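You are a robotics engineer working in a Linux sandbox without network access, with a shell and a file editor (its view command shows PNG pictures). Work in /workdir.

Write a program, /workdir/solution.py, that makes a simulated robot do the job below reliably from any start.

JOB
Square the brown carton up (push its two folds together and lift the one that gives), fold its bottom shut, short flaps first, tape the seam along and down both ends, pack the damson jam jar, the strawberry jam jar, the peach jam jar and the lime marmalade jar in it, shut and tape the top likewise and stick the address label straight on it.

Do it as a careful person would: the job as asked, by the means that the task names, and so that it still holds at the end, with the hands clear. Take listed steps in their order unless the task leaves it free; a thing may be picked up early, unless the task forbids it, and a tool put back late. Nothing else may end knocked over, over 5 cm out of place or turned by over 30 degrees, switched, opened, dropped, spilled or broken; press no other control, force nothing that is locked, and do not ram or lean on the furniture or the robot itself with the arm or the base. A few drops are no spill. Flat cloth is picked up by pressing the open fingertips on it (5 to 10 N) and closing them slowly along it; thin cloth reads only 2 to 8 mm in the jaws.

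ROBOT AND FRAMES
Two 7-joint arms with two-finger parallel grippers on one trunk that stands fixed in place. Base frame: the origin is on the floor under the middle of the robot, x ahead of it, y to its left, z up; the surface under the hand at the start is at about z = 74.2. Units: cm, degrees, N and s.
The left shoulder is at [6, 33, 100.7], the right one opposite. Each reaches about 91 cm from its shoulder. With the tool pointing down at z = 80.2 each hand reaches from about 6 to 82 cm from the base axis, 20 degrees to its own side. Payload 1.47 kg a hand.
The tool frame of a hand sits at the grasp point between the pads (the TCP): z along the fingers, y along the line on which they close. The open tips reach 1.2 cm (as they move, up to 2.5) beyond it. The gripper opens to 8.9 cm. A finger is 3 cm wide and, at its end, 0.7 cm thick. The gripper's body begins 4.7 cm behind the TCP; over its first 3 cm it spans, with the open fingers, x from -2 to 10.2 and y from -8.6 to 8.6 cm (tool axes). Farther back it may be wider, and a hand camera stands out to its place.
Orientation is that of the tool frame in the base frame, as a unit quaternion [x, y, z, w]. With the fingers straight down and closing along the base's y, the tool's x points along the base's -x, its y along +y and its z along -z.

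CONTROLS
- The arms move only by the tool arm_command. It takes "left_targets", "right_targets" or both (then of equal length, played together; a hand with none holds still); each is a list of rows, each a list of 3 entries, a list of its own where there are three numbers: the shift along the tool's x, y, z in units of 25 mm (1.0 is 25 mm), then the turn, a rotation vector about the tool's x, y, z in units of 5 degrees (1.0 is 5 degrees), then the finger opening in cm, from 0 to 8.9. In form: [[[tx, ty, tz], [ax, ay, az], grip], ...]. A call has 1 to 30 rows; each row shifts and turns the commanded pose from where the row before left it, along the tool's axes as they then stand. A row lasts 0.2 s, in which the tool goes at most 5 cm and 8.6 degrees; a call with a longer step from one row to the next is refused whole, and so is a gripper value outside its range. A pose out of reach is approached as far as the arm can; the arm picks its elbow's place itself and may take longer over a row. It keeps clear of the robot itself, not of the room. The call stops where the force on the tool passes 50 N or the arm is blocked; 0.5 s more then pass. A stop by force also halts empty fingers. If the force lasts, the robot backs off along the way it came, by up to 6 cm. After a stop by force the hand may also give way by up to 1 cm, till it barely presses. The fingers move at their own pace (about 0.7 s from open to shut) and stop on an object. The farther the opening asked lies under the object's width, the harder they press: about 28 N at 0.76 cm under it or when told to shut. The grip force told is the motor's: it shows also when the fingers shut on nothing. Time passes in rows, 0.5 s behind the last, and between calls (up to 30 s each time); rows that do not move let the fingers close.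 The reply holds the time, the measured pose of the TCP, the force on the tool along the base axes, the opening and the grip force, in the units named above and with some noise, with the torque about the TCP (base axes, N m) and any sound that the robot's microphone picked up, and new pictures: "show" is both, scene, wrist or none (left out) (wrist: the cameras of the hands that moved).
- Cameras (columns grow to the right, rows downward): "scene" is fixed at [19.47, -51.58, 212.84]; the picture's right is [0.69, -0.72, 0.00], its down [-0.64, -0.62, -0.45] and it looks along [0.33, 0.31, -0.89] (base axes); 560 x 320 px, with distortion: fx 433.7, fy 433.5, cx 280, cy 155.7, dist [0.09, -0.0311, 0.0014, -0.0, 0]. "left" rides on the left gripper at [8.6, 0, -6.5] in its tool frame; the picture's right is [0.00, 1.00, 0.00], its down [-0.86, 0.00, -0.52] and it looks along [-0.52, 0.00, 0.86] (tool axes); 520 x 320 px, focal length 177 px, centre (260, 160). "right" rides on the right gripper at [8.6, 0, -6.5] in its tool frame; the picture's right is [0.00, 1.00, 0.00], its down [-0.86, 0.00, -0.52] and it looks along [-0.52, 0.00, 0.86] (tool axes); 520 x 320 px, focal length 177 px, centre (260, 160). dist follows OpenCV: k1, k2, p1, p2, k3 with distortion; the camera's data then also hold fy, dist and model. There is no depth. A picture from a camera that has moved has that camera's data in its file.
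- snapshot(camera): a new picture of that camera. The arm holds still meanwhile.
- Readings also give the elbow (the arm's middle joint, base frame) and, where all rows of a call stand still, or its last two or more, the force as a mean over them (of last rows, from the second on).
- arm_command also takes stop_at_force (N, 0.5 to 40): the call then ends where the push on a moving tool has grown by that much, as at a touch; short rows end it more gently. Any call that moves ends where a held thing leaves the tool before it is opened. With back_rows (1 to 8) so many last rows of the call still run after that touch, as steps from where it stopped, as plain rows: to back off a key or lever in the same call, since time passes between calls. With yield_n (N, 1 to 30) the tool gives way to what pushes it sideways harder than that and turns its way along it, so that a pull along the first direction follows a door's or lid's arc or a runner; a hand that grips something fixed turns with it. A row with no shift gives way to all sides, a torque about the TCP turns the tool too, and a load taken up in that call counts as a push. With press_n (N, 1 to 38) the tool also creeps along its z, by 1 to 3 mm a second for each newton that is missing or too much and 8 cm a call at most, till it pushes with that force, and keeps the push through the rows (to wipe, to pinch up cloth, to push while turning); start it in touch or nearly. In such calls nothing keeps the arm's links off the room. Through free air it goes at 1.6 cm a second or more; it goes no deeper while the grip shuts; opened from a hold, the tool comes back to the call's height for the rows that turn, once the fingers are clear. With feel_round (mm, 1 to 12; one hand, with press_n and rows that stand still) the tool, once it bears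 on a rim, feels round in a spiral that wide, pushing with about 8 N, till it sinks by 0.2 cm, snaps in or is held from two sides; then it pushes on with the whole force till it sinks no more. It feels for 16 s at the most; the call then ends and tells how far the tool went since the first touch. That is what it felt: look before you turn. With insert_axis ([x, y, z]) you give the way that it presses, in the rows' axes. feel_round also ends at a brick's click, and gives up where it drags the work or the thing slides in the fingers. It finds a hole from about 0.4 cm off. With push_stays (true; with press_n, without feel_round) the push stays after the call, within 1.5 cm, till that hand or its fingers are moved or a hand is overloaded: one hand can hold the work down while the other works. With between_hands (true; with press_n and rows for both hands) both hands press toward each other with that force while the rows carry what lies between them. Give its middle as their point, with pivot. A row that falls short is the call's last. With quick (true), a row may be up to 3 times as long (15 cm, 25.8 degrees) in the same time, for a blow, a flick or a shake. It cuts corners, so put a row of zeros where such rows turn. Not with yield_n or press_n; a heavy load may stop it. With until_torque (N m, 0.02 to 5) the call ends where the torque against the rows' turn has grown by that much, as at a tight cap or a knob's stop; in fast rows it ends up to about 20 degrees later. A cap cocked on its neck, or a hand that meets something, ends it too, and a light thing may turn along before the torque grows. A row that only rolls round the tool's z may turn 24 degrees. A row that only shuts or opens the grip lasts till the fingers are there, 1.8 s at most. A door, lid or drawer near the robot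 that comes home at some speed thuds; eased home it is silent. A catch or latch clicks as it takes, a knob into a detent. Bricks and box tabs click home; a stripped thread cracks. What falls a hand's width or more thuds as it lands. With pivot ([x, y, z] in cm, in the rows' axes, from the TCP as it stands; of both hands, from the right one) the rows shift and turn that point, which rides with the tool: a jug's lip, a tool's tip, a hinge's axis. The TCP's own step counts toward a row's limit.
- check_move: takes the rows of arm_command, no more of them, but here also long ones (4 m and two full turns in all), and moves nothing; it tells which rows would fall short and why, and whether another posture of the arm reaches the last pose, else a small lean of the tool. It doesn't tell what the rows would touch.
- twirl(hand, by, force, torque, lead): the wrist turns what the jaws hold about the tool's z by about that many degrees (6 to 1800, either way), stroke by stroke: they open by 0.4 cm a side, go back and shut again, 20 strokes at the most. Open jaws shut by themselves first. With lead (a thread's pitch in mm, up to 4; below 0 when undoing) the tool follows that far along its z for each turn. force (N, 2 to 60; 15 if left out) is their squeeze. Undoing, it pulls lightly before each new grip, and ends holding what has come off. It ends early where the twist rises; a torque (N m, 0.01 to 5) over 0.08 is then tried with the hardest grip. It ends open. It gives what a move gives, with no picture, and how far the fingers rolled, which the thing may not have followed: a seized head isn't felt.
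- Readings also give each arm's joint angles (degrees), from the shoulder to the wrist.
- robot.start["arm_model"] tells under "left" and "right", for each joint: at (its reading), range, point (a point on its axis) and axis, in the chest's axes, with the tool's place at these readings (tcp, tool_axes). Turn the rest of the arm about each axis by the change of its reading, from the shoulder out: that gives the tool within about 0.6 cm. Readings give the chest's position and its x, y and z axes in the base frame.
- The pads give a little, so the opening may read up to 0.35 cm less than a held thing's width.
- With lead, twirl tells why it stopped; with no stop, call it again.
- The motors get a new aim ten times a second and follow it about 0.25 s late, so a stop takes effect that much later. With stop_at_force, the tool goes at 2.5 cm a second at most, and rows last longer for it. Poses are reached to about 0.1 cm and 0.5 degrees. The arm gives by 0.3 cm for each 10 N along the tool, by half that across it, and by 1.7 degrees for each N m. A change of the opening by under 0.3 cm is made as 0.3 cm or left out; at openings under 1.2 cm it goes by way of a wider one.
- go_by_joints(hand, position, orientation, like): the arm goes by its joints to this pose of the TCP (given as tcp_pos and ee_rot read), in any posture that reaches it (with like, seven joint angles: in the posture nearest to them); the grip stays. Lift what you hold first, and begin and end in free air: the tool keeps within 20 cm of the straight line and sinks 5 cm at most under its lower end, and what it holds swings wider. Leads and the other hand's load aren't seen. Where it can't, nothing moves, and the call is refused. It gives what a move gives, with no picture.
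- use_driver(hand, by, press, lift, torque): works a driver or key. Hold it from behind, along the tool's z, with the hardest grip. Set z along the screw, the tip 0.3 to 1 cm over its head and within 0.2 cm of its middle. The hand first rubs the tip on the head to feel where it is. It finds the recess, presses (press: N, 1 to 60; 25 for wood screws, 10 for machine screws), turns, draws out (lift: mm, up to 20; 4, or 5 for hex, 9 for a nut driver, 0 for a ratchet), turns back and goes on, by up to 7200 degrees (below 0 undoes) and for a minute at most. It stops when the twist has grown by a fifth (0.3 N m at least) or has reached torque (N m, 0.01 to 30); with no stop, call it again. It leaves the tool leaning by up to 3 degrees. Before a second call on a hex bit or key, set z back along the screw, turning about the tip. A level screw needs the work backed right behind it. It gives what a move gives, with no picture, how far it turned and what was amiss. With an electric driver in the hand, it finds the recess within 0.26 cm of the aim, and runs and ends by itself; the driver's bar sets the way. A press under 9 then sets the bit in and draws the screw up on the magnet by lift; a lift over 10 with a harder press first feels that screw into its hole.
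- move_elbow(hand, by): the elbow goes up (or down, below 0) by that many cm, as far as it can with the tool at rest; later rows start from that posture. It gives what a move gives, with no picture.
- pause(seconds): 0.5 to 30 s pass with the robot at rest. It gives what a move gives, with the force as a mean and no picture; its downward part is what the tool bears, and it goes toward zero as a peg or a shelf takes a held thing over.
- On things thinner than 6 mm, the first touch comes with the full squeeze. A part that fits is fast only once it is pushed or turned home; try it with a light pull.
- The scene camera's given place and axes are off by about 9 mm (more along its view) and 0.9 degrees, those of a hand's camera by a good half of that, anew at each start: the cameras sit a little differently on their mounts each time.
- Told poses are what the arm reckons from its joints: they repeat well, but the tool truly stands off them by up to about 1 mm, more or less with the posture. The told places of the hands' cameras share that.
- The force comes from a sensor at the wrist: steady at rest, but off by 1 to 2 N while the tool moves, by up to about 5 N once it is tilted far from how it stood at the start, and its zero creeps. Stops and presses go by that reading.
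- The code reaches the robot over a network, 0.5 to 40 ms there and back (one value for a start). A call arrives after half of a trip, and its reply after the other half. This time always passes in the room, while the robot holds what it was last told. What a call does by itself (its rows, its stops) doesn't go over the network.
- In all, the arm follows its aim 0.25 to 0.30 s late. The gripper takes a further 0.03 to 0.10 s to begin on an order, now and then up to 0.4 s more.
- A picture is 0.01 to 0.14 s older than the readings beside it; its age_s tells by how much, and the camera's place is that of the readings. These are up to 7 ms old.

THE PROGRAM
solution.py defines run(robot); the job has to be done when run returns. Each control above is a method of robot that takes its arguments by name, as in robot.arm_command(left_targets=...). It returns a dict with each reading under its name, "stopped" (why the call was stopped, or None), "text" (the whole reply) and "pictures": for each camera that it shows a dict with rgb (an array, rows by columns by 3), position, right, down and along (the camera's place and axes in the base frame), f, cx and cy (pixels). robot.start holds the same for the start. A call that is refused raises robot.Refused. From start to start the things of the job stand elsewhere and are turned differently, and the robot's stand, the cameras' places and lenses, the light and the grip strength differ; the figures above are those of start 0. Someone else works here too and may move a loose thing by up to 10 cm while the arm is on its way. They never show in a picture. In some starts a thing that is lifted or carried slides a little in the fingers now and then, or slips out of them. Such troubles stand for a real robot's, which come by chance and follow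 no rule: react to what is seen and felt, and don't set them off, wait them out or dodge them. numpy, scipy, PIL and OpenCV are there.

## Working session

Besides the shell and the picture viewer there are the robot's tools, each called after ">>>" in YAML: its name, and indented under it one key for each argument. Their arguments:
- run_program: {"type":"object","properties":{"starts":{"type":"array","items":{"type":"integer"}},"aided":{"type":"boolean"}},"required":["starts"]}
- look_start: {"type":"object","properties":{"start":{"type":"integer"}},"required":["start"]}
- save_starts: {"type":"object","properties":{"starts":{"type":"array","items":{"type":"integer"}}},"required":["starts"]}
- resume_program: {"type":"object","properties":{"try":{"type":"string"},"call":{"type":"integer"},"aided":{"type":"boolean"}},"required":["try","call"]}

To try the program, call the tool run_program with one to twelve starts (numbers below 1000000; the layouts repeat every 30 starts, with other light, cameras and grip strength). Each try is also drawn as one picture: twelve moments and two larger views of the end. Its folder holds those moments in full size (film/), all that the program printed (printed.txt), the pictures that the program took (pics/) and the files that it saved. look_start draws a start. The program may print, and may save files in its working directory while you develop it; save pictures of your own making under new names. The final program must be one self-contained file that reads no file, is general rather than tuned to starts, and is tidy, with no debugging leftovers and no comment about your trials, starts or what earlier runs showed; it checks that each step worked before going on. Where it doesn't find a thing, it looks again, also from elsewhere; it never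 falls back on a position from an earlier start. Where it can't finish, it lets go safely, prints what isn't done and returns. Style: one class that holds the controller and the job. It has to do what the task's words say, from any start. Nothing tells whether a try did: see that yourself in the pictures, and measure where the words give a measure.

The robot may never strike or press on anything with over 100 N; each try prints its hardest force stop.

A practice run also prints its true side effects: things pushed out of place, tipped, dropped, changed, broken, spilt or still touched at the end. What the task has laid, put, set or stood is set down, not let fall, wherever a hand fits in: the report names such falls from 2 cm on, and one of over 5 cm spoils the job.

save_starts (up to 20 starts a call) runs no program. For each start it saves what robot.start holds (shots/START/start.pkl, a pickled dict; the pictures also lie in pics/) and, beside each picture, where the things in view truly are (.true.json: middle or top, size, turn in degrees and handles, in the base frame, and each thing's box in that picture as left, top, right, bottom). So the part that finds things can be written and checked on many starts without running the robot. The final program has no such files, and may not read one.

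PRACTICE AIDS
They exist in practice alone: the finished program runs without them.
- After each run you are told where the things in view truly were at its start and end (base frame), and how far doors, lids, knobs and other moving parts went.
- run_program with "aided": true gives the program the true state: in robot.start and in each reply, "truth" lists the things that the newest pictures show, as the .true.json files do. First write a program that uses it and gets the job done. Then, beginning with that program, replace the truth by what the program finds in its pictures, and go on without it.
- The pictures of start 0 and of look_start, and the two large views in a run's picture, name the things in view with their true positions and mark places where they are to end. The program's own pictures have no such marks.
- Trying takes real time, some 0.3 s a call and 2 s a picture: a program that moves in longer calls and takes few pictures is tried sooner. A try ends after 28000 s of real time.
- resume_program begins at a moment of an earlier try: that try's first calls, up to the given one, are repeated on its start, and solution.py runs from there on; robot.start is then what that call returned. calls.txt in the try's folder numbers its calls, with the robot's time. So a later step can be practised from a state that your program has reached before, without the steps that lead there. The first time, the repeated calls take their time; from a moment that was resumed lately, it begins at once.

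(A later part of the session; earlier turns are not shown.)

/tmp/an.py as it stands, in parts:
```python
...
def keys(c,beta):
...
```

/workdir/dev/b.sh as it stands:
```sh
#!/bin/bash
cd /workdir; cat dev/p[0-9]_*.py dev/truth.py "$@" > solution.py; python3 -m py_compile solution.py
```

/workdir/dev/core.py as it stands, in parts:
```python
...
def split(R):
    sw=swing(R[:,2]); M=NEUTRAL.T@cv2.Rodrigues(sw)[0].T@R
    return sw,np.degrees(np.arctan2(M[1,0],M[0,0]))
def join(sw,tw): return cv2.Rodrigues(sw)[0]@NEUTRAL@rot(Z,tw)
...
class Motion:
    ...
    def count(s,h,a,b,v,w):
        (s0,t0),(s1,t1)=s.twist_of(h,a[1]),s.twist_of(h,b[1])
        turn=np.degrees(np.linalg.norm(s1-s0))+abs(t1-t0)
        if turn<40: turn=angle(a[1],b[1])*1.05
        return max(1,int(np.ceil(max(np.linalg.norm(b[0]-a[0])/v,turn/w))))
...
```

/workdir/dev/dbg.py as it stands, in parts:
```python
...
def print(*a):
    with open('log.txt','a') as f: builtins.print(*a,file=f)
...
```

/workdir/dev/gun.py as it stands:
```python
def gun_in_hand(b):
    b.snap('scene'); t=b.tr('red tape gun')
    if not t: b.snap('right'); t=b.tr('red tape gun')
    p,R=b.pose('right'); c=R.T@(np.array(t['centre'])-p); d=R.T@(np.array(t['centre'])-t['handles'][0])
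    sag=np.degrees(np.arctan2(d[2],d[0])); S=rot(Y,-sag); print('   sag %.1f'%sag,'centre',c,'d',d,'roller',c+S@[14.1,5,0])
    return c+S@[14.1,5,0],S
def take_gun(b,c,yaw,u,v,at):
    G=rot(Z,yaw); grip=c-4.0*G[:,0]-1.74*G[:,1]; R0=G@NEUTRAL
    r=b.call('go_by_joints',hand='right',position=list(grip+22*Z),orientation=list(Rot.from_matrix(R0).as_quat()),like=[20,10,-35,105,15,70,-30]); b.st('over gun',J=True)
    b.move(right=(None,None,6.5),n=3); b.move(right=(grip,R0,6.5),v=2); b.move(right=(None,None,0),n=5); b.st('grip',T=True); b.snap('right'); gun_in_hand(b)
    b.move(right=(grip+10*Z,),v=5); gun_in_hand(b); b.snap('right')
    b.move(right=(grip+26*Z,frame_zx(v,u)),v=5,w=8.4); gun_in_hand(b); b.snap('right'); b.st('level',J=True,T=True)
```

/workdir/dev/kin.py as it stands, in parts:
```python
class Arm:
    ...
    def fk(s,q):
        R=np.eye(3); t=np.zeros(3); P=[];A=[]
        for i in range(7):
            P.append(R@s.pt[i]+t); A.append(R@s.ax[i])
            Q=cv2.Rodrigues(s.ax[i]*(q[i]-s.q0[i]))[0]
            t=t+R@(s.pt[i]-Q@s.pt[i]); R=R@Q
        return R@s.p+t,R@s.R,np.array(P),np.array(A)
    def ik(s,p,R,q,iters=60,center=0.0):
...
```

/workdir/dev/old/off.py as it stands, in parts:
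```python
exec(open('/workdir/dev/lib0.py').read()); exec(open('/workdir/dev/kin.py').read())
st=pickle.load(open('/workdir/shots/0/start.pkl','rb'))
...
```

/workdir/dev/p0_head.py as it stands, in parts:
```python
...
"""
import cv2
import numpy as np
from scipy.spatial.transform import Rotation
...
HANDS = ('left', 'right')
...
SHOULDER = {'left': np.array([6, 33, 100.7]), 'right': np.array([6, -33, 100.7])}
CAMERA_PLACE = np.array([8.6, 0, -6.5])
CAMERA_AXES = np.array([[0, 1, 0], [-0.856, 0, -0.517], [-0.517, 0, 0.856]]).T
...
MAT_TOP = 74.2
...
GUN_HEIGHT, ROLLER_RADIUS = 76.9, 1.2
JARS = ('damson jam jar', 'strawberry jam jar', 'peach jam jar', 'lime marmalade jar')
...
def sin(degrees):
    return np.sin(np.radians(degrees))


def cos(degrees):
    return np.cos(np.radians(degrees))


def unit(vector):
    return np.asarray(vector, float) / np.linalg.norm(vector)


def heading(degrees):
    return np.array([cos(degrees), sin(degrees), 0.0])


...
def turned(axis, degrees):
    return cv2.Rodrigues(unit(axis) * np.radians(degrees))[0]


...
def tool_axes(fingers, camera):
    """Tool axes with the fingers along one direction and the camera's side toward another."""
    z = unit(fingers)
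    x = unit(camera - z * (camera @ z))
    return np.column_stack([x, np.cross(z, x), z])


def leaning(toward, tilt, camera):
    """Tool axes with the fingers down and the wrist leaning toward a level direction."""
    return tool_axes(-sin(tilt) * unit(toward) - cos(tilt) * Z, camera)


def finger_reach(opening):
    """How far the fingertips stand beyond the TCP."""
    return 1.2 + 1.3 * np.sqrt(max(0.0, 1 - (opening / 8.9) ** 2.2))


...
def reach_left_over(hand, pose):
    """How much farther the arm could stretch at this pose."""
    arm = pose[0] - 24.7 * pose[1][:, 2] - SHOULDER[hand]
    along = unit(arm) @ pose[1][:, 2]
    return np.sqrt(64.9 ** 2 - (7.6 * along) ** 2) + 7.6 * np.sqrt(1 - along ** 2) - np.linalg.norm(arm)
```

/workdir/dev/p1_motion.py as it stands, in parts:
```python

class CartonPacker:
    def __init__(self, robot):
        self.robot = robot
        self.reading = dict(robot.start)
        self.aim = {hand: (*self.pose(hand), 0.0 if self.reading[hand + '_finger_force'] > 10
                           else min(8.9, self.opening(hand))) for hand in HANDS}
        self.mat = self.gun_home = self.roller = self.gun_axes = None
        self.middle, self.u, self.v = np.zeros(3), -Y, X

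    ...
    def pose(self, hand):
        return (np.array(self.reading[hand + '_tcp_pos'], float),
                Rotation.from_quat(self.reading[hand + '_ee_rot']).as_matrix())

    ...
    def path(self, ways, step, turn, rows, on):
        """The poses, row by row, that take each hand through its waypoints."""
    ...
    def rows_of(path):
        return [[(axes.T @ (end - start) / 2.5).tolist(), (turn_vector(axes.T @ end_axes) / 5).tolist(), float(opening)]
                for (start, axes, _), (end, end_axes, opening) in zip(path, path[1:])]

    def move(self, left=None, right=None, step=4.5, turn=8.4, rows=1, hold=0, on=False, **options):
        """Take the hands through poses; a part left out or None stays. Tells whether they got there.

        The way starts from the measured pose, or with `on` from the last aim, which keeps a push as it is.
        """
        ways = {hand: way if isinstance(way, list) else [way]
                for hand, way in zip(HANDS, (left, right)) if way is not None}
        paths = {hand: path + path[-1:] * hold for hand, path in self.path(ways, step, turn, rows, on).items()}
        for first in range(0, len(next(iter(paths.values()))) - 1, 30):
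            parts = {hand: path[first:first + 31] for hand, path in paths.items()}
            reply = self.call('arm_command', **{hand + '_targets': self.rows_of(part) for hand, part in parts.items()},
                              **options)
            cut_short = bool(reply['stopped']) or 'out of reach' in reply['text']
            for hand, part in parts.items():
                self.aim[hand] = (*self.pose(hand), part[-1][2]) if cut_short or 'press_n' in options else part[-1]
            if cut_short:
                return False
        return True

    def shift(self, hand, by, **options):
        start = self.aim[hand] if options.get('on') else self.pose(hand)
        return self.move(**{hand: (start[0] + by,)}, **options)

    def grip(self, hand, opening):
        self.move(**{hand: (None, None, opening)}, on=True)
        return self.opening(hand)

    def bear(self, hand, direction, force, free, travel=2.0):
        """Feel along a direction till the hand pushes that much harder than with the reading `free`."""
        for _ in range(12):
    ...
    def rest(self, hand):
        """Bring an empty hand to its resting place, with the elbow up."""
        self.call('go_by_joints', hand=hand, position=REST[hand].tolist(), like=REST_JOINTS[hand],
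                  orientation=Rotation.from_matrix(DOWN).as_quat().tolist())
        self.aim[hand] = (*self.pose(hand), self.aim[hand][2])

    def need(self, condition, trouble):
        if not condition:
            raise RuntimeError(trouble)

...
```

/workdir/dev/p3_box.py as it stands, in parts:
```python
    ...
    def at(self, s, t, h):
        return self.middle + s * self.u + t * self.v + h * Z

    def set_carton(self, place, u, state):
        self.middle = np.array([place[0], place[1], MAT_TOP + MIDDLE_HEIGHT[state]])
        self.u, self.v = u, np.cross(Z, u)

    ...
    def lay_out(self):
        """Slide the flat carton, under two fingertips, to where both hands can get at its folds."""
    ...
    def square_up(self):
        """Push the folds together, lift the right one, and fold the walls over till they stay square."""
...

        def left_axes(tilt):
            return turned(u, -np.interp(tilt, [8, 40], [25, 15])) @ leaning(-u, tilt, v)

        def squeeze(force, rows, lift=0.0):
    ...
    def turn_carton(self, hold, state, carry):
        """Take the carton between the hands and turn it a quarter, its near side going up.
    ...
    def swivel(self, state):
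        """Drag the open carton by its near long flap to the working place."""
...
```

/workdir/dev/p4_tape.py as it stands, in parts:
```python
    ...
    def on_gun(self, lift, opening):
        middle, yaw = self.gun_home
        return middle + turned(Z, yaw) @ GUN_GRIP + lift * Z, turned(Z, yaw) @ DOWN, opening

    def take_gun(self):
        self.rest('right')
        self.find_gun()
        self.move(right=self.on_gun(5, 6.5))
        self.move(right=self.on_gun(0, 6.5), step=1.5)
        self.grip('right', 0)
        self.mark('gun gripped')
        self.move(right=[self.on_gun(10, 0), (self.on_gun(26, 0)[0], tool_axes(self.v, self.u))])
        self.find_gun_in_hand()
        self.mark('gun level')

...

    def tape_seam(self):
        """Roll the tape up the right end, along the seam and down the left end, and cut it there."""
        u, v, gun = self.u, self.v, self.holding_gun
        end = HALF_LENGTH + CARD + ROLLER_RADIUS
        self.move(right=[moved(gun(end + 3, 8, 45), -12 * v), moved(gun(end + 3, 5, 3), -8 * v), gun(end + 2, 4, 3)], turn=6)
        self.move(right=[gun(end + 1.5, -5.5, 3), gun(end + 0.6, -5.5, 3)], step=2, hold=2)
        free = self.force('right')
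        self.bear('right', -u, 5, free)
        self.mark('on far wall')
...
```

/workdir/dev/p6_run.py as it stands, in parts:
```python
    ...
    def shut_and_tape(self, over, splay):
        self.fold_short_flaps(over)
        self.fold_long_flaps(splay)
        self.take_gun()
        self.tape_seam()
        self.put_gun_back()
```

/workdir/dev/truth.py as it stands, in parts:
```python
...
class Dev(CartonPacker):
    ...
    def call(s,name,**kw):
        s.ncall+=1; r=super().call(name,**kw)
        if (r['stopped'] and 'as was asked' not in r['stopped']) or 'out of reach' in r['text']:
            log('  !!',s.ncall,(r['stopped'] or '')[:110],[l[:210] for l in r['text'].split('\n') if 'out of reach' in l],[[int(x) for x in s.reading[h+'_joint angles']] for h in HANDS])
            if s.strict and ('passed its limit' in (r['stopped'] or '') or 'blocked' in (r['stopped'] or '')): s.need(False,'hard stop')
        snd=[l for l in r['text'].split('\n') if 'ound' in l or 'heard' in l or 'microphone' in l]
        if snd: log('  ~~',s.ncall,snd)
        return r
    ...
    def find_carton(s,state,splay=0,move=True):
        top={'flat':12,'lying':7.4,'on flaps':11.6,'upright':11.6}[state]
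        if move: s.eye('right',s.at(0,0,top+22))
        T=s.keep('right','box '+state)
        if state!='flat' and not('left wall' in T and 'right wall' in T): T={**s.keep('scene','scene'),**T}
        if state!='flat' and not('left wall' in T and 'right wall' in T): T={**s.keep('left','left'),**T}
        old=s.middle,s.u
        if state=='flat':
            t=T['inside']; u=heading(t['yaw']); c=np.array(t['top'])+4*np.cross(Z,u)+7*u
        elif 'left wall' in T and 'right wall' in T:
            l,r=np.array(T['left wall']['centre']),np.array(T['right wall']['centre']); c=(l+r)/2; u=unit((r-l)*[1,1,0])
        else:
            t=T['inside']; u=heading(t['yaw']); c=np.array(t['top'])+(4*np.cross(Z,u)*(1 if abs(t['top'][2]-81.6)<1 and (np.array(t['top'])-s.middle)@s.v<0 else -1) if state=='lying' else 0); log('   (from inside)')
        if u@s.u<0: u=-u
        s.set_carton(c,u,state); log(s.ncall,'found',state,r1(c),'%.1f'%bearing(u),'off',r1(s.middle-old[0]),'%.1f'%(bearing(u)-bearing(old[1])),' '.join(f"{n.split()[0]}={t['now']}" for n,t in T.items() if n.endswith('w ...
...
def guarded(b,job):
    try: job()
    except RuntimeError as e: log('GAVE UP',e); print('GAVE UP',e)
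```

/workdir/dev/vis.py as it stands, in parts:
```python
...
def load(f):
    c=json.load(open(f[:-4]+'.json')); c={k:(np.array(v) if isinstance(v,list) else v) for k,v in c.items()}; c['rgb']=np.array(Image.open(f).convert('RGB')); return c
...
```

```bash
cd /workdir; R=runs/039_start0; ls $R/pics/*.png | tail -22 | xargs -n1 basename | tr '\n' ' '; sed -n 88,100p $R/calls.txt | cut -c1-200; python3 - <<'E'
import pickle,glob
for f in sorted(glob.glob('/workdir/runs/039_start0/k*gun*')+glob.glob('/workdir/runs/039_start0/k*in_hand*')+glob.glob('/workdir/runs/038_start0/k*in_hand*')):
    k=pickle.load(open(f,'rb')); print(f[-30:],k['truth'].get('red tape gun'))
E
```

```text
027_scene.png 030_scene.png 036_scene.png 038_right.png 039_scene.png 040_left.png 050_scene.png 057_right.png 058_scene.png 059_left.png 067_right.png 068_scene.png 069_left.png 077_scene.png 086_scene.png 101_scene.png 104_right.png 110_right.png 152_scene.png 163_right.png 164_scene.png 165_left.png 88 171.5 s snapshot
89 172.8 s arm_command
90 174.3 s arm_command
91 176.2 s arm_command
92 178.8 s arm_command
93 178.8 s snapshot
94 185.4 s arm_command
95 192.0 s arm_command
96 198.5 s arm_command
97 199.5 s arm_command
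98 201.6 s arm_command
99 202.8 s arm_command
100 203.9 s arm_command
ns/038_start0/k098_in_hand.pkl {'name': 'red tape gun', 'centre': [59.8, -54.6, 104.5], 'size': [30.7, 12.5, 5.8], 'yaw': -89.0, 'tilt': 90, 'foot_top_z': [98.3, 110.8], 'handles': [[59.5, -45.2, 102.8]]}
r/runs/039_start0/k088_gun.pkl {'name': 'red tape gun', 'centre': [63.4, -48.3, 76.9], 'size': [30.7, 12.5, 5.8], 'yaw': 5.0, 'tilt': 0, 'foot_top_z': [74.0, 79.8], 'handles': [[54.2, -50.8, 76.9]]}
ns/039_start0/k093_in_hand.pkl {'name': 'red tape gun', 'centre': [68.6, -52.2, 76.9], 'size': [30.7, 12.5, 5.8], 'yaw': -1.0, 'tilt': 0, 'foot_top_z': [74.0, 79.8], 'handles': [[59.2, -53.8, 76.9]]}
```

View /workdir/runs/039_start0/film.png

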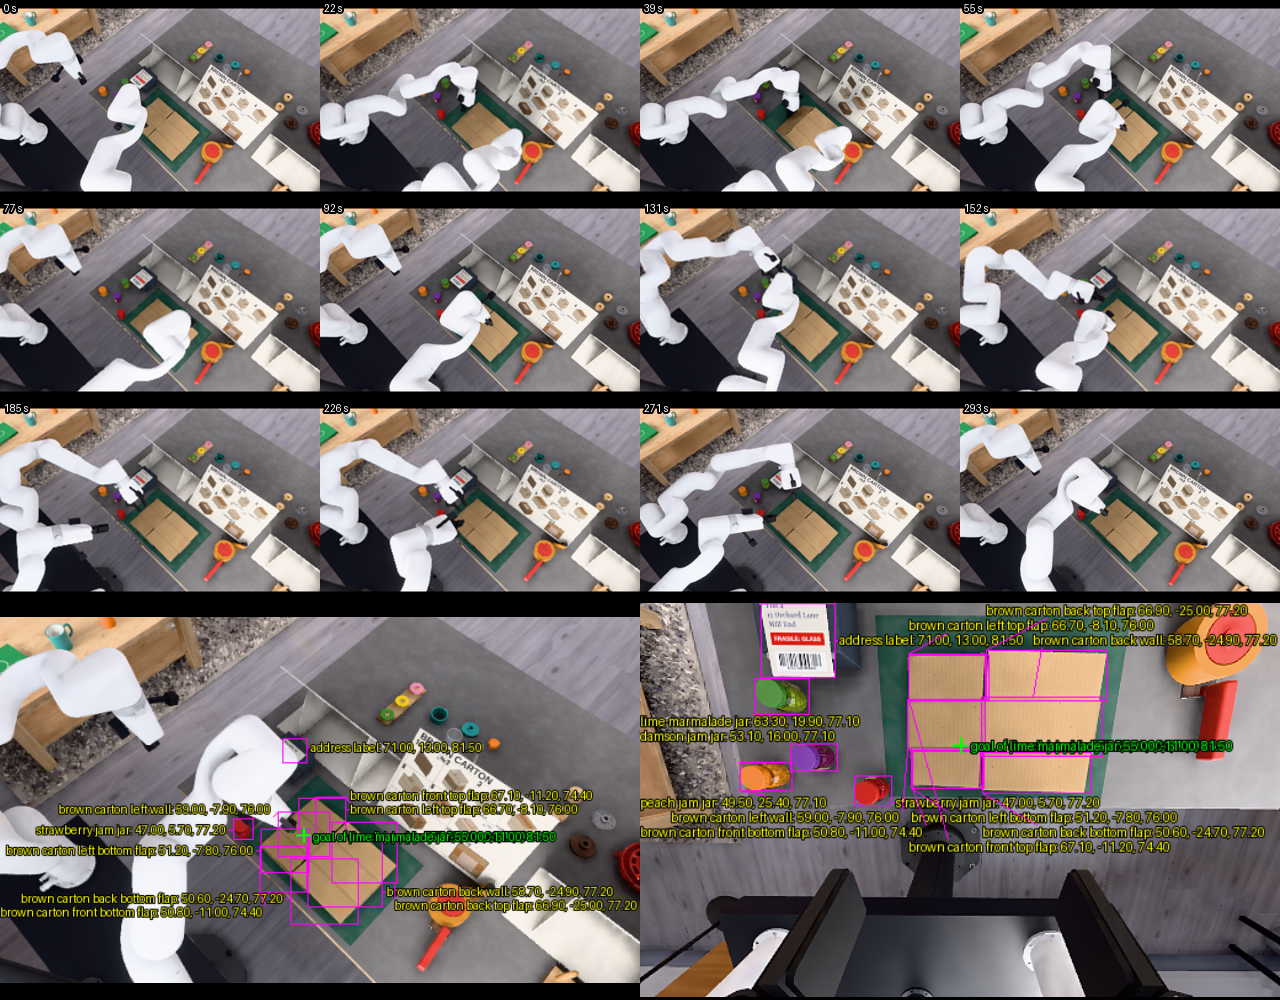

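```bash
cd /workdir; cat dev/kin.py; head -c 1500 runs/039_start0/calls.txt; python3 - <<'E'
import pickle
s=pickle.load(open('/workdir/shots/0/start.pkl','rb')); print(s.keys()); print(s['arm_model']['right']); print(s['pictures']['right'].keys())
E
```

```text
class Arm:
    def __init__(s,model,chest_p,chest_R):
        s.q0=np.radians(model['at']); s.lo,s.hi=np.radians(model['range']).T
        s.pt=np.array(model['point'])@chest_R+chest_p
        s.ax=np.array([unit(a) for a in model['axis']])@chest_R
        s.p=np.array(model['tcp'])@chest_R+chest_p; s.R=(np.array(model['tool_axes'])@chest_R).T
        u,_,vt=np.linalg.svd(s.R); s.R=u@vt
    def fk(s,q):
        R=np.eye(3); t=np.zeros(3); P=[];A=[]
        for i in range(7):
            P.append(R@s.pt[i]+t); A.append(R@s.ax[i])
            Q=cv2.Rodrigues(s.ax[i]*(q[i]-s.q0[i]))[0]
            t=t+R@(s.pt[i]-Q@s.pt[i]); R=R@Q
        return R@s.p+t,R@s.R,np.array(P),np.array(A)
    def ik(s,p,R,q,iters=60,center=0.0):
        q=np.array(q,float); mid=(s.lo+s.hi)/2; half=(s.hi-s.lo)/2
        for it in range(iters):
            pp,RR,P,A=s.fk(q)
            e=np.r_[(p-pp)/30,cv2.Rodrigues(R@RR.T)[0].ravel()]
            err=np.linalg.norm(e)
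            if err<1e-3 and (center==0 or it>iters//2): break
            J=np.vstack([np.cross(A,pp-P).T/30,A.T])
            Ji=J.T@np.linalg.inv(J@J.T+1e-3*np.eye(6))
            dq=Ji@e
            if center: dq+=(np.eye(7)-Ji@J)@(-center*((q-mid)/half)**5)
            m=np.abs(dq).max(); q=np.clip(q+dq*min(1,0.4/max(m,1e-9)),s.lo,s.hi)
        return q,err
1 4.1 s go_by_joints
2 7.7 s go_by_joints
3 9.0 s arm_command
4 9.0 s snapshot
5 10.4 s arm_command
6 10.4 s snapshot
7 12.2 s arm_command
8 13.7 s arm_command
9 15.3 s arm_command
10 16.4 s arm_command
11 18.1 s arm_command
12 18.1 s snapshot
13 22.3 s arm_command
14 23.6 s arm_command
15 24.3 s arm_command
16 25.9 s arm_command
17 27.4 s arm_command
18 29.6 s arm_command
19 30.9 s arm_command
20 32.5 s arm_command
21 34.6 s arm_command
22 34.6 s snapshot
23 36.8 s arm_command
24 38.6 s arm_command
25 38.6 s snapshot
26 40.3 s arm_command
27 43.3 s arm_command
28 51.8 s pause
29 54.1 s arm_command
30 54.2 s snapshot
31 55.3 s arm_command
32 55.3 s snapshot
33 55.4 s snapshot
34 55.4 s snapshot
35 56.1 s arm_command
36 56.9 s arm_command
37 59.0 s arm_command
38 59.8 s arm_command
39 60.5 s arm_command
40 67.3 s arm_command
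41 70.4 s arm_command
42 70.4 s snapshot
43 71.2 s arm_command
44 72.1 s arm_command
45 75.3 s go_by_joints
46 77.2 s go_by_joints
47 78.9 s arm_command
48 78.9 s snapshot
49 79.0 s snapshot
50 79.0 s snapshot
51 82.5 s arm_command
52 83.7 s arm_command
53 87.7 s arm_command
54 88.8 s arm_command
55 89.9 s arm_command
56 92.2 s arm_command
57 92.3 s snapshot
58 92.3 s snapshot
59 92.3 s snapshot
60 96.7 s arm_command
61 100.4 s arm_command
62 121.0 s pause
63 122.9 s arm_command
64 124.3 s arm_command
65 124.4 s snapshot
66 130.9 s arm_command
67 132.5 s arm_command
68 134.0 s arm_command
69 135.4 s arm_command
70 136.5 s arm_command
71 141.5 s arm_commanddict_keys(['stopped', 'text', 'clock', 'left_tcp_pos', 'left_ee_rot', 'left_contact_force', 'left_torque', 'left_gripper_width', 'left_finger_force', 'left_joint angles', 'left_elbow', 'right_tcp_pos', 'right_ee_rot', 'right_contact_force', 'right_torque', 'right_gripper_width', 'right_finger_force', 'right_joint angles', 'right_elbow', 'chest position', 'chest axes', 'pictures', 'arm_model'])
{'at': [55.58, -9.95, -25.68, 112.93, -4.42, 76.1, -148.67], 'range': [[-175.0, 175.0], [-116.0, 118.0], [-175.0, 175.0], [-3.0, 181.0], [-175.0, 175.0], [-95.0, 178.0], [-175.0, 175.0]], 'point': [[6.0, -33.0, 0.0], [6.0, -33.0, 0.0], [3.14, -37.17, 28.86], [7.65, -34.62, 29.68], [37.95, -16.89, 28.94], [37.95, -16.89, 28.94], [44.45, -12.94, 19.24]], 'axis': [[0.0, 0.0, 1.0], [-0.8249, 0.5653, 0.0], [-0.0976, -0.1425, 0.985], [-0.5022, 0.8615, 0.0748], [0.8294, 0.5043, -0.2404], [-0.5195, 0.8544, 0.0001], [-0.0002, 0.0, -1.0]], 'slides': [False, False, False, False, False, False, False], 'tcp': [44.44, -12.94, 4.26], 'tool_axes': [[-1.0, 0.0006, 0.0002], [0.0005, 1.0, 0.0], [-0.0002, 0.0, -1.0]]}
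dict_keys(['position', 'right', 'down', 'along', 'f', 'cx', 'cy', 'age_s', 'rgb'])
```

```bash
cd /workdir; cat > dev/dry.py <<'E'
"""Kinematic dry run: dry.py [starts...]; prints reach, joint and clearance trouble per step."""
import glob,sys,pickle,json,os
src=''.join(open(f).read() for f in sorted(glob.glob('/workdir/dev/p[0-9]_*.py'))); exec(src); exec(open('/workdir/dev/kin.py').read())
np.set_printoptions(precision=1,suppress=True,linewidth=200)
def grid(xs,ys,zs): return np.array(np.meshgrid(xs,ys,zs)).reshape(3,-1).T
def hand_points(w):
    r=finger_reach(w); L=5+3.6*w/8.9
    return np.vstack([grid([-1.5,1.5],[-w/2-.7,w/2+.7],[r]),grid([-1.5,1.5],[-w/2-1.2,w/2+1.2],[r-3]),grid([-1.8,1.8],[-L,L],[-4.3,-6]),grid([-2.3,2.3],[-5.2,0,5.2],[-4.7]),
      grid([-3.75,3.75],[-4,0,4],[-9,-14]),grid([7,10.2],[-4.5,0,4.5],[-5.5,-9]),grid([-6],[-2,2],[-9,-12])])
def box_sd(P,c,half,yaw=0):
    q=np.abs((P-c)@turned(Z,yaw))-half; return np.linalg.norm(np.maximum(q,0),axis=1)+np.minimum(q.max(1),0)
def cyl_sd(P,c,r,h):
    q=np.c_[np.linalg.norm((P-c)[:,:2],axis=1)-r,np.abs(P[:,2]-c[2])-h]; return np.linalg.norm(np.maximum(q,0),axis=1)+np.minimum(q.max(1),0)
class Fake:
    class Refused(Exception): pass
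    def __init__(s,k):
        s.start=pickle.load(open(f'/workdir/shots/{k}/start.pkl','rb')); s.T={}
        for f in glob.glob(f'/workdir/shots/{k}/pics/*.true.json'): s.T.update({t['name']:t for t in json.load(open(f))['things']})
        s.arm={h:Arm(s.start['arm_model'][h],np.array(s.start['chest position']),np.array(s.start['chest axes'])) for h in HANDS}
        s.q={h:s.arm[h].q0.copy() for h in HANDS}; s.cmd={h:s.arm[h].fk(s.q[h])[:2] for h in HANDS}; s.w={h:8.88 for h in HANDS}; s.worst={}; s.calls=0; s.time=0
        s.jars={n:np.array(s.T[n]['centre']) for n in JARS if n in s.T}; s.mat=None; s.gun=None
    def note(s,key,v):
        if v<s.worst.get(key,1e9): s.worst[key]=v
    def cloud(s,h):
        p,R,P,A=s.arm[h].fk(s.q[h]); H=p+hand_points(s.w[h])@R.T
        links=np.vstack([np.linspace(P[1],P[3],6),np.linspace(P[3],P[4],8),np.linspace(P[4],P[6],3),np.linspace(P[6],p-14*R[:,2],3)])
        return np.vstack([H,links]),np.r_[np.zeros(len(H)),np.full(len(links),4.8)]
    def check(s,hands):
        C={h:s.cloud(h) for h in HANDS}
        for h in hands:
            p,R=s.cmd[h]; a=h[0].upper(); P,r=C[h]; q=np.degrees(s.q[h]); lo,hi=np.degrees(s.arm[h].lo),np.degrees(s.arm[h].hi)
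            s.note(a+' reach',reach_left_over(h,(p,R))-2); s.note(a+' near',np.linalg.norm(p-24.7*R[:,2]-SHOULDER[h])-21.5)
            for j in range(7): s.note(a+' J%d'%(j+1),min(q[j]-lo[j],hi[j]-q[j])/5-1)
            if s.mat is None: continue
            on=P[:,0]>s.mat[0]-18-r
            if on.any(): s.note(a+' table',(P[on,2]-r[on]).min()-74+0.7)
            for n,c in s.jars.items(): s.note(a+' '+n.split()[0],(cyl_sd(P,c,2.5,3.1)-r).min()-1.0)
            l=s.T.get('address label')
            if l: s.note(a+' feeder',(box_sd(P,np.array(l['centre'])+[1,0,-3.7],[6.7,5.5,3.8])-r).min()-1.0)
            s.note(a+' board',(box_sd(P,s.mat+[33,0,5],[15,90,8])-r).min()-1)
        D=np.linalg.norm(C['left'][0][:,None]-C['right'][0][None],axis=2)-C['left'][1][:,None]-C['right'][1][None]; s.note('arms',D.min()-3)
    def reply(s):
        r=dict(stopped=None,text='',pictures={}); s.calls+=1
        for h in HANDS:
            r.update({h+'_tcp_pos':s.cmd[h][0],h+'_ee_rot':Rotation.from_matrix(s.cmd[h][1]).as_quat(),h+'_gripper_width':s.w[h],h+'_contact_force':np.zeros(3),h+'_torque':np.zeros(3),h+'_joint angles':np.degrees(s.q[h])})
        return r
    def arm_command(s,**kw):
        T={h:kw[h+'_targets'] for h in HANDS if h+'_targets' in kw}; n=len(next(iter(T.values()))); s.time+=0.2*n+0.5
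        for i in range(n):
            for h in T:
                t,a,w=T[h][i]; p,R=s.cmd[h]; assert np.linalg.norm(t)<=2.0001 and (np.linalg.norm(a)*5<=8.6 or np.hypot(a[0],a[1])<1e-6),(t,a); assert 0<=w<=8.9
                s.cmd[h]=p+R@np.array(t)*2.5,R@cv2.Rodrigues(np.radians(np.array(a)*5))[0]; s.w[h]=w
                s.q[h],e=s.arm[h].ik(*s.cmd[h],s.q[h],iters=8,center=0.3); s.note(h[0].upper()+' ik',(0.02-e)*30)
            if i%2 or i==n-1: s.check(T)
        return s.reply()
    def go_by_joints(s,hand,position,orientation,like):
        s.cmd[hand]=np.array(position),Rotation.from_quat(orientation).as_matrix(); s.q[hand],e=s.arm[hand].ik(*s.cmd[hand],np.radians(like)); s.time+=3; return s.reply()
    def pause(s,seconds): s.time+=seconds; return s.reply()
    def check_move(s,**kw): return dict(text='')
class Dry(CartonPacker):
    out=None; full=False
    def need(s,c,t): pass
    def bear(s,*a,**k): return True
    def mark(s,tag):
        bad={k:v for k,v in s.robot.worst.items() if v<0}; s.robot.worst={}
        if bad or s.full: s.out.append((tag,bad,[[int(x) for x in s.reading[h+'_joint angles']] for h in HANDS]))
    def eye(s,hand,place,down=-X,ahead=14):
        al=cos(ahead)*-Z+sin(ahead)*down; d=unit(down-al*(down@al)); U,_,Vt=np.linalg.svd(np.column_stack([np.cross(d,al),d,al])@CAMERA_AXES.T); R=U@Vt
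        s.move(**{hand:(place-R@CAMERA_PLACE,R,8.9)})
    def find_carton(s,state,splay=0):
        top={'flat':12,'lying':7.4,'on flaps':11.6,'upright':11.6}[state]; s.eye('right',s.at(0,0,top+22)); s.mark('look '+state)
    def survey(s):
        for h in HANDS: s.rest(h)
        t=s.robot.T['brown carton inside']; u=heading(t['yaw']); s.set_carton(np.array(t['top'])+4*np.cross(Z,u)+7*u,u,'flat')
        l=s.robot.T.get('address label'); s.mat=s.robot.mat=np.r_[(np.array(l['centre'])-[10,31,0] if l else s.middle)[:2],MAT_TOP]; s.robot.worst={}
    def find_gun(s):
        s.gun_home=(np.array([s.mat[0]+2,s.mat[1]-30,GUN_HEIGHT]),0); s.move(right=s.on_gun(16,6.5))
    def find_gun_in_hand(s): s.gun_axes=np.eye(3); s.roller=np.array([18.2,3.3,0])
exec(open(os.environ.get('JOB','/workdir/dev/dryjob.py')).read())
if __name__=='__main__':
    from multiprocessing import Pool
    ks=[int(a) for a in sys.argv[1:]] or range(30)
    def one(k):
        b=Dry(Fake(k)); b.out=[]; b.full=bool(os.environ.get('FULL')); job(b); b.mark('end'); return k,b.mat,b.out,b.robot.calls,b.robot.time
    res=Pool(2).map(one,ks)
    if len(ks)<=2:
        for k,m,out,n,t in res:
            print(k,m,n,'calls %.0f s'%t)
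            for tag,bad,q in out: print('  ',tag,{a:round(float(v),1) for a,v in bad.items()},str(q).replace(' ',''))
    else:
        S={}
        for k,m,out,n,t in res:
            for tag,bad,q in out:
                for a,v in bad.items(): S.setdefault((tag,a),{}); S[tag,a][k]=min(v,S[tag,a].get(k,0))
        for (tag,a),d in S.items(): print(tag,'|',a,'| n=%d'%len(d),' '.join('%d:%.1f'%x for x in sorted(d.items(),key=lambda x:x[1])[:5]))
E
cat > dev/dryjob.py <<'E'
def job(b):
    b.survey(); b.lay_out(); b.square_up(); b.turn_carton((0,1.4),'on flaps',15.8); b.find_carton('on flaps'); b.swivel('on flaps')
    b.shut_and_tape(118,0); b.rest('left'); b.find_carton('on flaps')
E
sed -i 's/return turned(u, -np.interp(tilt, \[8, 40\], \[25, 15\]))/return turned(u, np.interp(tilt, [8, 40], [25, 15]))/' dev/p3_box.py
export OMP_NUM_THREADS=1; time python3 dev/dry.py 0
```

```text
0 [ 61.  -18.   74.2] 90 calls 221 s
   floor {'L table': -1.4, 'R table': -0.7} [[31,36,1,112,-51,8,79],[-3,27,-3,118,-2,33,-5]]
   lifted {'L table': -1.3, 'R table': -0.6} [[37,36,-5,113,-40,5,72],[-3,22,-3,118,-2,38,-5]]
   eased {'L table': -1.3} [[39,36,-6,114,-37,5,70],[-3,22,-3,118,-2,38,-5]]
   arc {'L table': -1.4} [[-8,59,42,108,-34,-2,38],[-2,11,1,114,4,53,-4]]
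   clamped {'L strawberry': -1.5} [[-12,68,48,123,-22,-55,-27],[26,40,-53,134,113,99,-136]]
   far flap {'arms': -1.0} [[117,93,-86,110,149,25,-118],[43,14,-35,110,9,58,148]]
   near ready {'arms': -0.4} [[117,93,-86,110,149,25,-118],[21,-23,-17,145,10,35,140]]
   near flap {'arms': -1.1} [[117,93,-86,110,149,25,-118],[-11,-5,20,134,25,30,134]]
   near held {'arms': -0.8} [[117,93,-86,110,149,25,-118],[-35,2,38,127,23,30,128]]
   half way {'arms': -1.2} [[82,33,-40,102,96,19,-84],[-13,-14,12,140,130,51,21]]
   anchored {'arms': -1.1} [[40,51,-12,62,71,61,-99],[-25,-43,60,154,168,45,-4]]
   over edge {'R ik': -1.7, 'R J5': -1.0, 'arms': -1.3} [[40,51,-12,62,71,61,-99],[-34,-74,83,155,175,46,15]]
   down near wall {'R ik': -7.5, 'R J5': -1.0} [[40,51,-12,62,71,61,-99],[-29,-24,73,158,175,58,-35]]
   cut 50 {'R ik': -5.4, 'R J5': -1.0} [[40,51,-12,62,71,61,-99],[-1,-13,39,158,175,57,-41]]
   cut 46 {'R ik': -2.5, 'R J5': -1.0} [[40,51,-12,62,71,61,-99],[7,-13,27,157,175,55,-38]]
   cut 43 {'R ik': -0.8, 'R J5': -1.0} [[40,51,-12,62,71,61,-99],[11,-14,21,157,175,54,-35]]
   cut 40 {'R J5': -0.9} [[40,51,-12,62,71,61,-99],[13,-14,17,157,174,53,-32]]
   cut 37 {'R J5': -0.4} [[40,51,-12,62,71,61,-99],[14,-15,15,156,172,52,-28]]
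   cut {'R ik': -3.7, 'R J5': -1.0, 'arms': -3.1} [[40,51,-12,62,71,61,-99],[-29,-65,70,151,167,39,25]]
   gun down {'R near': -8.1, 'R J4': -0.8} [[26,45,-12,56,65,78,-95],[-13,32,-4,107,3,40,-19]]
real	0m3.154s
user	0m2.844s
sys	0m0.167s
```

```bash
cd /workdir; python3 - <<'E'
import re
def sub(f,old,new):
    s=open(f).read(); assert old in s,(f,old); open(f,'w').write(s.replace(old,new))
open('dev/ed.py','w').write('''def sub(f,old,new):
    f='/workdir/dev/'+f; s=open(f).read(); assert s.count(old)==1,(f,s.count(old),old); open(f,'w').write(s.replace(old,new))
def between(f,first,last,new):
    """replace from the text `first` up to (not including) the text `last` (None: end)"""
    f='/workdir/dev/'+f; s=open(f).read(); a=s.index(first); b=len(s) if last is None else s.index(last,a+1); open(f,'w').write(s[:a]+new+s[b:])
''')
exec(open('dev/ed.py').read())
between('p1_motion.py','    def move(','    def shift(','''    def move(self, left=None, right=None, step=4.5, turn=8.4, rows=1, hold=0, on=False, **options):
        """Take the hands through poses; a part left out or None stays. Tells whether they got there untouched.

        The way starts from the measured pose, or with `on` from the last aim, which keeps a push as it is.
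        """
        ways = {hand: way if isinstance(way, list) else [way]
                for hand, way in zip(HANDS, (left, right)) if way is not None}
        paths = {hand: path + path[-1:] * hold for hand, path in self.path(ways, step, turn, rows, on).items()}
        while min(map(len, paths.values())) > 1:
            parts = {hand: path[:31] for hand, path in paths.items()}
            reply = self.call('arm_command', **{hand + '_targets': self.rows_of(part) for hand, part in parts.items()},
                              **options)
            stop, short = reply['stopped'] or '', 'out of reach' in reply['text']
            for hand, part in parts.items():
                self.aim[hand] = (*self.pose(hand), part[-1][2]) if stop or short or 'press_n' in options else part[-1]
            self.need(not short, 'a hand could not reach its place')
            if 'left the tool' in stop:
                if self.held:
                    raise Slipped(self.held)
                row = int(re.search(r'row (\\d+)', stop).group(1))
                paths = self.path({hand: path[row:] for hand, path in paths.items()}, step, turn, 1, False)
            elif stop:
                self.need('stop_at_force' in options, 'a hand met something in its way')
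                return False
            else:
                paths = {hand: path[30:] for hand, path in paths.items()}
        return True

''')
sub('p1_motion.py','raise RuntimeError(trouble)','raise Trouble(trouble)')
sub('p0_head.py','import cv2\n','import re\n\nimport cv2\n')
sub('p0_head.py','class CartonPacker:','''class Trouble(Exception):
    """A step did not work."""


class Slipped(Trouble):
    """What a hand carried has left it."""


class CartonPacker:''')
sub('p0_head.py','self.mat = self.gun_home','self.held = self.mat = self.gun_home')
sub('truth.py','except RuntimeError','except Trouble')
sub('p3_box.py','''        def left_axes(tilt):
            return turned(u, np.interp(tilt, [8, 40], [25, 15])) @ leaning(-u, tilt, v)
''','''        back = np.interp(np.linalg.norm((self.middle - SHOULDER['left'])[:2]), [76, 90], [0, 25])

        def left_axes(tilt):
            return turned(u, back * np.interp(tilt, [8, 40], [1, 0.6])) @ leaning(-u, tilt, v)
''')
between('p4_tape.py','    def take_gun(','    def tape_seam(','''    def gun_raised(self):
        """The gun on edge above its place, the fingers level and pointing away from the shoulder."""
        out = unit((self.on_gun(0, 0)[0] - SHOULDER['right']) * [1, 1, 0])
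        place = SHOULDER['right'] + 66 * out
        return np.r_[place[:2], GUN_HEIGHT + 20], tool_axes(out, np.cross(out, Z)), 0.0

    def take_gun(self):
        self.rest('right')
        self.find_gun()
        self.move(right=self.on_gun(5, 6.5))
        self.move(right=self.on_gun(0, 6.5), step=1.5)
        self.grip('right', 0)
        self.mark('gun gripped')
        self.held = 'tape gun'
        self.move(right=[self.on_gun(8, 0), self.gun_raised()])
        self.find_gun_in_hand()
        self.mark('gun level')

    def put_gun_back(self):
        self.move(right=[self.gun_raised(), self.on_gun(8, 0), self.on_gun(2.5, 0)])
        self.held = None
        self.move(right=self.on_gun(0, 0), step=0.7, hold=2)
        self.mark('gun down')
        self.grip('right', 6.5)
        self.shift('right', 14 * Z)

''')
E
export OMP_NUM_THREADS=1; FULL=1 python3 dev/dry.py 0 | cut -c1-170
```

```text
0 [ 61.  -18.   74.2] 90 calls 221 s
   dragged {} [[6,-23,6,114,2,88,12],[5,21,7,115,-3,43,15]]
   look flat {} [[6,-23,6,114,2,88,12],[6,-14,8,131,-3,46,17]]
   floor {'L table': -1.4, 'R table': -0.7} [[31,36,1,112,-51,8,79],[-3,27,-3,118,-2,33,-5]]
   lifted {'L table': -1.3, 'R table': -0.6} [[37,36,-5,113,-40,5,72],[-3,22,-3,118,-2,38,-5]]
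   eased {'L table': -1.3} [[39,36,-6,114,-37,5,70],[-3,22,-3,118,-2,38,-5]]
   arc {'L table': -1.4} [[-8,59,42,108,-34,-2,38],[-2,11,1,114,4,53,-4]]
   over {} [[-58,44,88,121,-22,29,28],[19,23,2,103,-28,66,37]]
   released {} [[-58,44,88,121,-22,29,28],[5,7,2,99,-10,75,10]]
   look lying {} [[-58,44,88,121,-22,29,28],[11,-13,7,127,-4,50,21]]
   clamped {'L strawberry': -1.5} [[-12,68,48,123,-22,-55,-27],[26,40,-53,134,113,99,-136]]
   turned {} [[-28,51,60,94,12,51,20],[23,43,-49,88,67,107,-27]]
   down {} [[-25,54,56,95,13,47,16],[20,45,-44,90,67,102,-30]]
   look on flaps {} [[6,-23,6,114,2,88,12],[7,-10,17,110,-4,64,26]]
   pinched {} [[6,-23,6,114,2,88,12],[3,2,21,115,-1,62,115]]
   look on flaps {} [[6,-23,6,114,2,88,12],[0,-13,12,113,-1,63,13]]
   short ready {} [[24,9,20,123,21,8,-30],[-4,27,5,79,-2,73,56]]
   short over {} [[32,26,13,108,10,6,-21],[0,21,6,98,-2,60,62]]
   short released {} [[17,4,19,115,24,24,-36],[0,18,6,80,-2,80,61]]
   shorts held {} [[12,10,27,115,107,10,-119],[43,14,-35,110,9,58,148]]
   pinched {} [[28,23,13,102,112,8,-123],[43,14,-35,110,9,58,148]]
   far flap {'arms': -1.0} [[117,93,-86,110,149,25,-118],[43,14,-35,110,9,58,148]]
   near ready {'arms': -0.4} [[117,93,-86,110,149,25,-118],[21,-23,-17,145,10,35,140]]
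   near flap {'arms': -1.1} [[117,93,-86,110,149,25,-118],[-11,-5,20,134,25,30,134]]
   near held {'arms': -0.8} [[117,93,-86,110,149,25,-118],[-35,2,38,127,23,30,128]]
   over {} [[99,44,-67,100,98,35,-72],[-35,2,38,127,23,30,128]]
   hold {} [[82,33,-40,102,96,19,-84],[-35,2,38,127,23,30,128]]
   shut {} [[82,33,-40,102,96,19,-84],[-45,-23,31,128,36,59,115]]
   gun gripped {} [[82,33,-40,102,96,19,-84],[-10,32,-7,107,6,40,-21]]
   gun level {} [[82,33,-40,102,96,19,-84],[-37,12,-4,124,99,82,-47]]
   on far wall {} [[82,33,-40,102,96,19,-84],[-21,11,5,124,118,63,34]]
   on top {} [[82,33,-40,102,96,19,-84],[-21,-5,12,132,122,56,24]]
   half way {'arms': -1.2} [[82,33,-40,102,96,19,-84],[-13,-14,12,140,130,51,21]]
   near edge {} [[32,49,-23,62,75,77,-104],[-25,-43,60,154,168,45,-4]]
   anchored {'arms': -1.1} [[40,51,-12,62,71,61,-99],[-25,-43,60,154,168,45,-4]]
   over edge {'R ik': -1.7, 'R J5': -1.0, 'arms': -1.3} [[40,51,-12,62,71,61,-99],[-34,-74,83,155,175,46,15]]
   on near wall {} [[40,51,-12,62,71,61,-99],[-34,-74,83,155,175,46,15]]
   down near wall {'R ik': -7.5, 'R J5': -1.0} [[40,51,-12,62,71,61,-99],[-29,-24,73,158,175,58,-35]]
   cut 50 {'R ik': -5.4, 'R J5': -1.0} [[40,51,-12,62,71,61,-99],[-1,-13,39,158,175,57,-41]]
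   cut 46 {'R ik': -2.5, 'R J5': -1.0} [[40,51,-12,62,71,61,-99],[7,-13,27,157,175,55,-38]]
   cut 43 {'R ik': -0.8, 'R J5': -1.0} [[40,51,-12,62,71,61,-99],[11,-14,21,157,175,54,-35]]
   cut 40 {'R J5': -0.9} [[40,51,-12,62,71,61,-99],[13,-14,17,157,174,53,-32]]
   cut 37 {'R J5': -0.4} [[40,51,-12,62,71,61,-99],[14,-15,15,156,172,52,-28]]
   cut {'R ik': -3.7, 'R J5': -1.0, 'arms': -3.1} [[40,51,-12,62,71,61,-99],[-29,-65,70,151,167,39,25]]
   gun down {'R near': -8.1, 'R J4': -0.8} [[26,45,-12,56,65,78,-95],[-13,32,-4,107,3,40,-19]]
   look on flaps {} [[6,-23,6,114,2,88,12],[3,-13,10,113,-1,63,14]]
   end {} [[6,-23,6,114,2,88,12],[3,-13,10,113,-1,63,14]]Traceback (most recent call last):
  File "<stdin>", line 42, in <module>
  File "<string>", line 2, in sub
AssertionError: ('/workdir/dev/p0_head.py', 0, 'class CartonPacker:')
```

```bash
cd /workdir; python3 - <<'E'
exec(open('dev/ed.py').read())
sub('p1_motion.py','class CartonPacker:','''class Trouble(Exception):
    """A step did not work."""


class Slipped(Trouble):
    """What a hand carried has left it."""


class CartonPacker:''')
sub('p1_motion.py','self.mat = self.gun_home','self.held = self.mat = self.gun_home')
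sub('truth.py','except RuntimeError','except Trouble')
sub('p3_box.py','''        def left_axes(tilt):
            return turned(u, np.interp(tilt, [8, 40], [25, 15])) @ leaning(-u, tilt, v)
''','''        back = np.interp(np.linalg.norm((self.middle - SHOULDER['left'])[:2]), [76, 90], [0, 25])

        def left_axes(tilt):
            return turned(u, back * np.interp(tilt, [8, 40], [1, 0.6])) @ leaning(-u, tilt, v)
''')
between('p4_tape.py','    def take_gun(','    def tape_seam(','''    def gun_raised(self):
        """The gun on edge above its place, the fingers level and pointing away from the shoulder."""
        out = unit((self.on_gun(0, 0)[0] - SHOULDER['right']) * [1, 1, 0])
        place = SHOULDER['right'] + 66 * out
        return np.r_[place[:2], GUN_HEIGHT + 20], tool_axes(out, np.cross(out, Z)), 0.0

    def take_gun(self):
        self.rest('right')
        self.find_gun()
        self.move(right=self.on_gun(5, 6.5))
        self.move(right=self.on_gun(0, 6.5), step=1.5)
        self.grip('right', 0)
        self.mark('gun gripped')
        self.held = 'tape gun'
        self.move(right=[self.on_gun(8, 0), self.gun_raised()])
        self.find_gun_in_hand()
        self.mark('gun level')

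    def put_gun_back(self):
        self.move(right=[self.gun_raised(), self.on_gun(8, 0), self.on_gun(2.5, 0)])
        self.held = None
        self.move(right=self.on_gun(0, 0), step=0.7, hold=2)
        self.mark('gun down')
        self.grip('right', 6.5)
        self.shift('right', 14 * Z)

''')
E
export OMP_NUM_THREADS=1; FULL=1 python3 dev/dry.py 0 | cut -c1-170 | sed -n '4,7p;29,50p'; grep -n "go_by_joints" -B3 -A3 dev/gun.py | head -40; grep -a "" runs/031_start0/log.txt | tail -12 | cut -c1-250
```

```text
   floor {'L table': -0.7, 'R table': -0.7} [[20,43,15,94,-5,38,35],[-3,27,-3,118,-2,33,-5]]
   lifted {'L table': -0.6, 'R table': -0.6} [[20,43,14,94,-5,38,34],[-3,22,-3,118,-2,38,-5]]
   eased {'L table': -0.6} [[20,43,14,94,-4,38,34],[-3,22,-3,118,-2,38,-5]]
   arc {'L table': -1.0} [[-3,55,42,100,12,16,7],[-2,11,1,114,4,53,-4]]
   gun gripped {} [[82,33,-40,102,96,19,-84],[-10,32,-7,107,6,40,-21]]
   gun level {} [[82,33,-40,102,96,19,-84],[-51,50,42,120,-3,-71,59]]
   on far wall {} [[82,33,-40,102,96,19,-84],[-84,86,94,131,8,-10,83]]
   on top {} [[82,33,-40,102,96,19,-84],[-84,76,100,140,7,-20,82]]
   half way {'arms': -1.2} [[82,33,-40,102,96,19,-84],[-81,70,101,149,2,-33,91]]
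   near edge {} [[32,49,-23,62,75,77,-104],[-44,41,88,158,5,-74,87]]
   anchored {'arms': -1.1} [[40,51,-12,62,71,61,-99],[-44,41,88,158,5,-74,87]]
   over edge {'arms': -1.3} [[40,51,-12,62,71,61,-99],[-16,32,62,156,5,-85,93]]
   on near wall {} [[40,51,-12,62,71,61,-99],[-16,32,62,156,5,-85,93]]
   down near wall {'R J6': -0.6} [[40,51,-12,62,71,61,-99],[-15,49,59,153,-2,-92,82]]
   cut 50 {'R J6': -0.2} [[40,51,-12,62,71,61,-99],[-26,56,69,155,-4,-88,78]]
   cut 46 {} [[40,51,-12,62,71,61,-99],[-31,61,74,156,-4,-86,76]]
   cut 43 {} [[40,51,-12,62,71,61,-99],[-35,63,76,157,-4,-83,76]]
   cut 40 {} [[40,51,-12,62,71,61,-99],[-38,63,78,157,-4,-81,78]]
   cut 37 {} [[40,51,-12,62,71,61,-99],[-41,64,80,157,-4,-79,80]]
   cut {'arms': -3.1} [[40,51,-12,62,71,61,-99],[-38,27,90,157,15,-75,101]]
   gun down {'R ik': -5.1, 'R near': -8.1, 'R J4': -1.0} [[26,45,-12,56,65,78,-95],[3,34,-22,107,19,42,-30]]
   look on flaps {} [[6,-23,6,114,2,88,12],[28,-13,-11,112,-8,63,19]]
   end {} [[6,-23,6,114,2,88,12],[28,-13,-11,112,-8,63,19]]
6-    return c+S@[14.1,5,0],S
7-def take_gun(b,c,yaw,u,v,at):
8-    G=rot(Z,yaw); grip=c-4.0*G[:,0]-1.74*G[:,1]; R0=G@NEUTRAL
9:    r=b.call('go_by_joints',hand='right',position=list(grip+22*Z),orientation=list(Rot.from_matrix(R0).as_quat()),like=[20,10,-35,105,15,70,-30]); b.st('over gun',J=True)
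10-    b.move(right=(None,None,6.5),n=3); b.move(right=(grip,R0,6.5),v=2); b.move(right=(None,None,0),n=5); b.st('grip',T=True); b.snap('right'); gun_in_hand(b)
11-    b.move(right=(grip+10*Z,),v=5); gun_in_hand(b); b.snap('right')
12-    b.move(right=(grip+26*Z,frame_zx(v,u)),v=5,w=8.4); gun_in_hand(b); b.snap('right'); b.st('level',J=True,T=True)
24 wall -4.5 L [51.8,-15.4,92.2] F [-1.0,1.2,5.8] w3.6 T [0.04,0.05,0.02] R [70.3,-19.9,104.5] F [4.7,-1.4,-3.2] w2.2 T [-0.31,-0.46,0.16]
25 wall -3 L [51.8,-15.4,92.2] F [-1.1,1.6,5.8] w3.6 T [0.02,0.06,-0.02] R [70.2,-19.9,106.0] F [4.7,-1.8,-3.7] w2.2 T [-0.37,-0.56,0.11]
26 wall -1.5 L [51.8,-15.4,92.2] F [-1.4,1.8,5.9] w3.6 T [0.02,0.05,-0.02] R [70.2,-19.8,107.6] F [5.3,-2.0,-4.0] w2.2 T [-0.31,-0.58,0.21]
27 wall 0 L [51.8,-15.4,92.2] F [-1.0,1.5,5.8] w3.6 T [0.02,0.06,-0.02] R [70.1,-19.7,109.2] F [3.0,-1.0,-1.5] w2.2 T [-0.18,-0.15,0.19]
29 edge 30 L [51.8,-15.4,92.2] F [-1.0,1.3,5.7] w3.6 T [0.02,0.04,-0.01] R [68.6,-19.2,109.6] F [1.7,-0.3,-3.2] w2.2 T [-0.11,0.1,0.21]
30 edge 60 L [51.8,-15.4,92.2] F [-0.9,1.2,5.9] w3.6 T [0.02,0.04,-0.02] R [66.7,-18.5,110.1] F [1.3,-0.2,-3.7] w2.2 T [-0.03,0.16,0.21]
31 edge 90 L [51.8,-15.4,92.1] F [-0.1,0.6,4.2] w3.6 T [-0.05,0.08,-0.04] R [64.7,-17.8,110.1] F [3.2,-0.9,-1.3] w2.2 T [-0.04,-0.19,0.25]
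32 top 8 L [51.8,-15.4,92.0] F [0.7,-0.3,2.8] w3.6 T [0.0,0.04,-0.03] R [62.5,-16.9,110.1] F [2.0,-0.9,3.4] w2.2 T [-0.16,-0.14,0.19]
33 top 6 L [51.8,-15.4,92.0] F [0.5,-0.5,2.9] w3.6 T [0.01,0.02,-0.02] R [60.6,-16.1,110.1] F [2.3,-0.6,4.1] w2.2 T [-0.1,-0.19,0.22]
34 top 4 L [51.8,-15.4,92.0] F [0.7,-0.6,3.1] w3.6 T [0.02,0.04,-0.03] R [58.9,-15.5,110.1] F [2.4,-1.1,6.9] w2.2 T [-0.21,-0.3,0.21]
   box  lbo=89.6 fbo=89.3 lw=88.0 babo=89.3 baw=92.0 lt=0.0 ft=0.9 | front[53.7,-23.8,85.8] lw[47.0,-13.5,85.8] baw[59.3,-10.6,85.8] in [56.3, -17.1, 89.8] -21.0
   sag 1.2 centre [ 3.98 -1.7   0.15] d [ 9.34 -1.72  0.19] roller [18.08  3.3   0.43]
```

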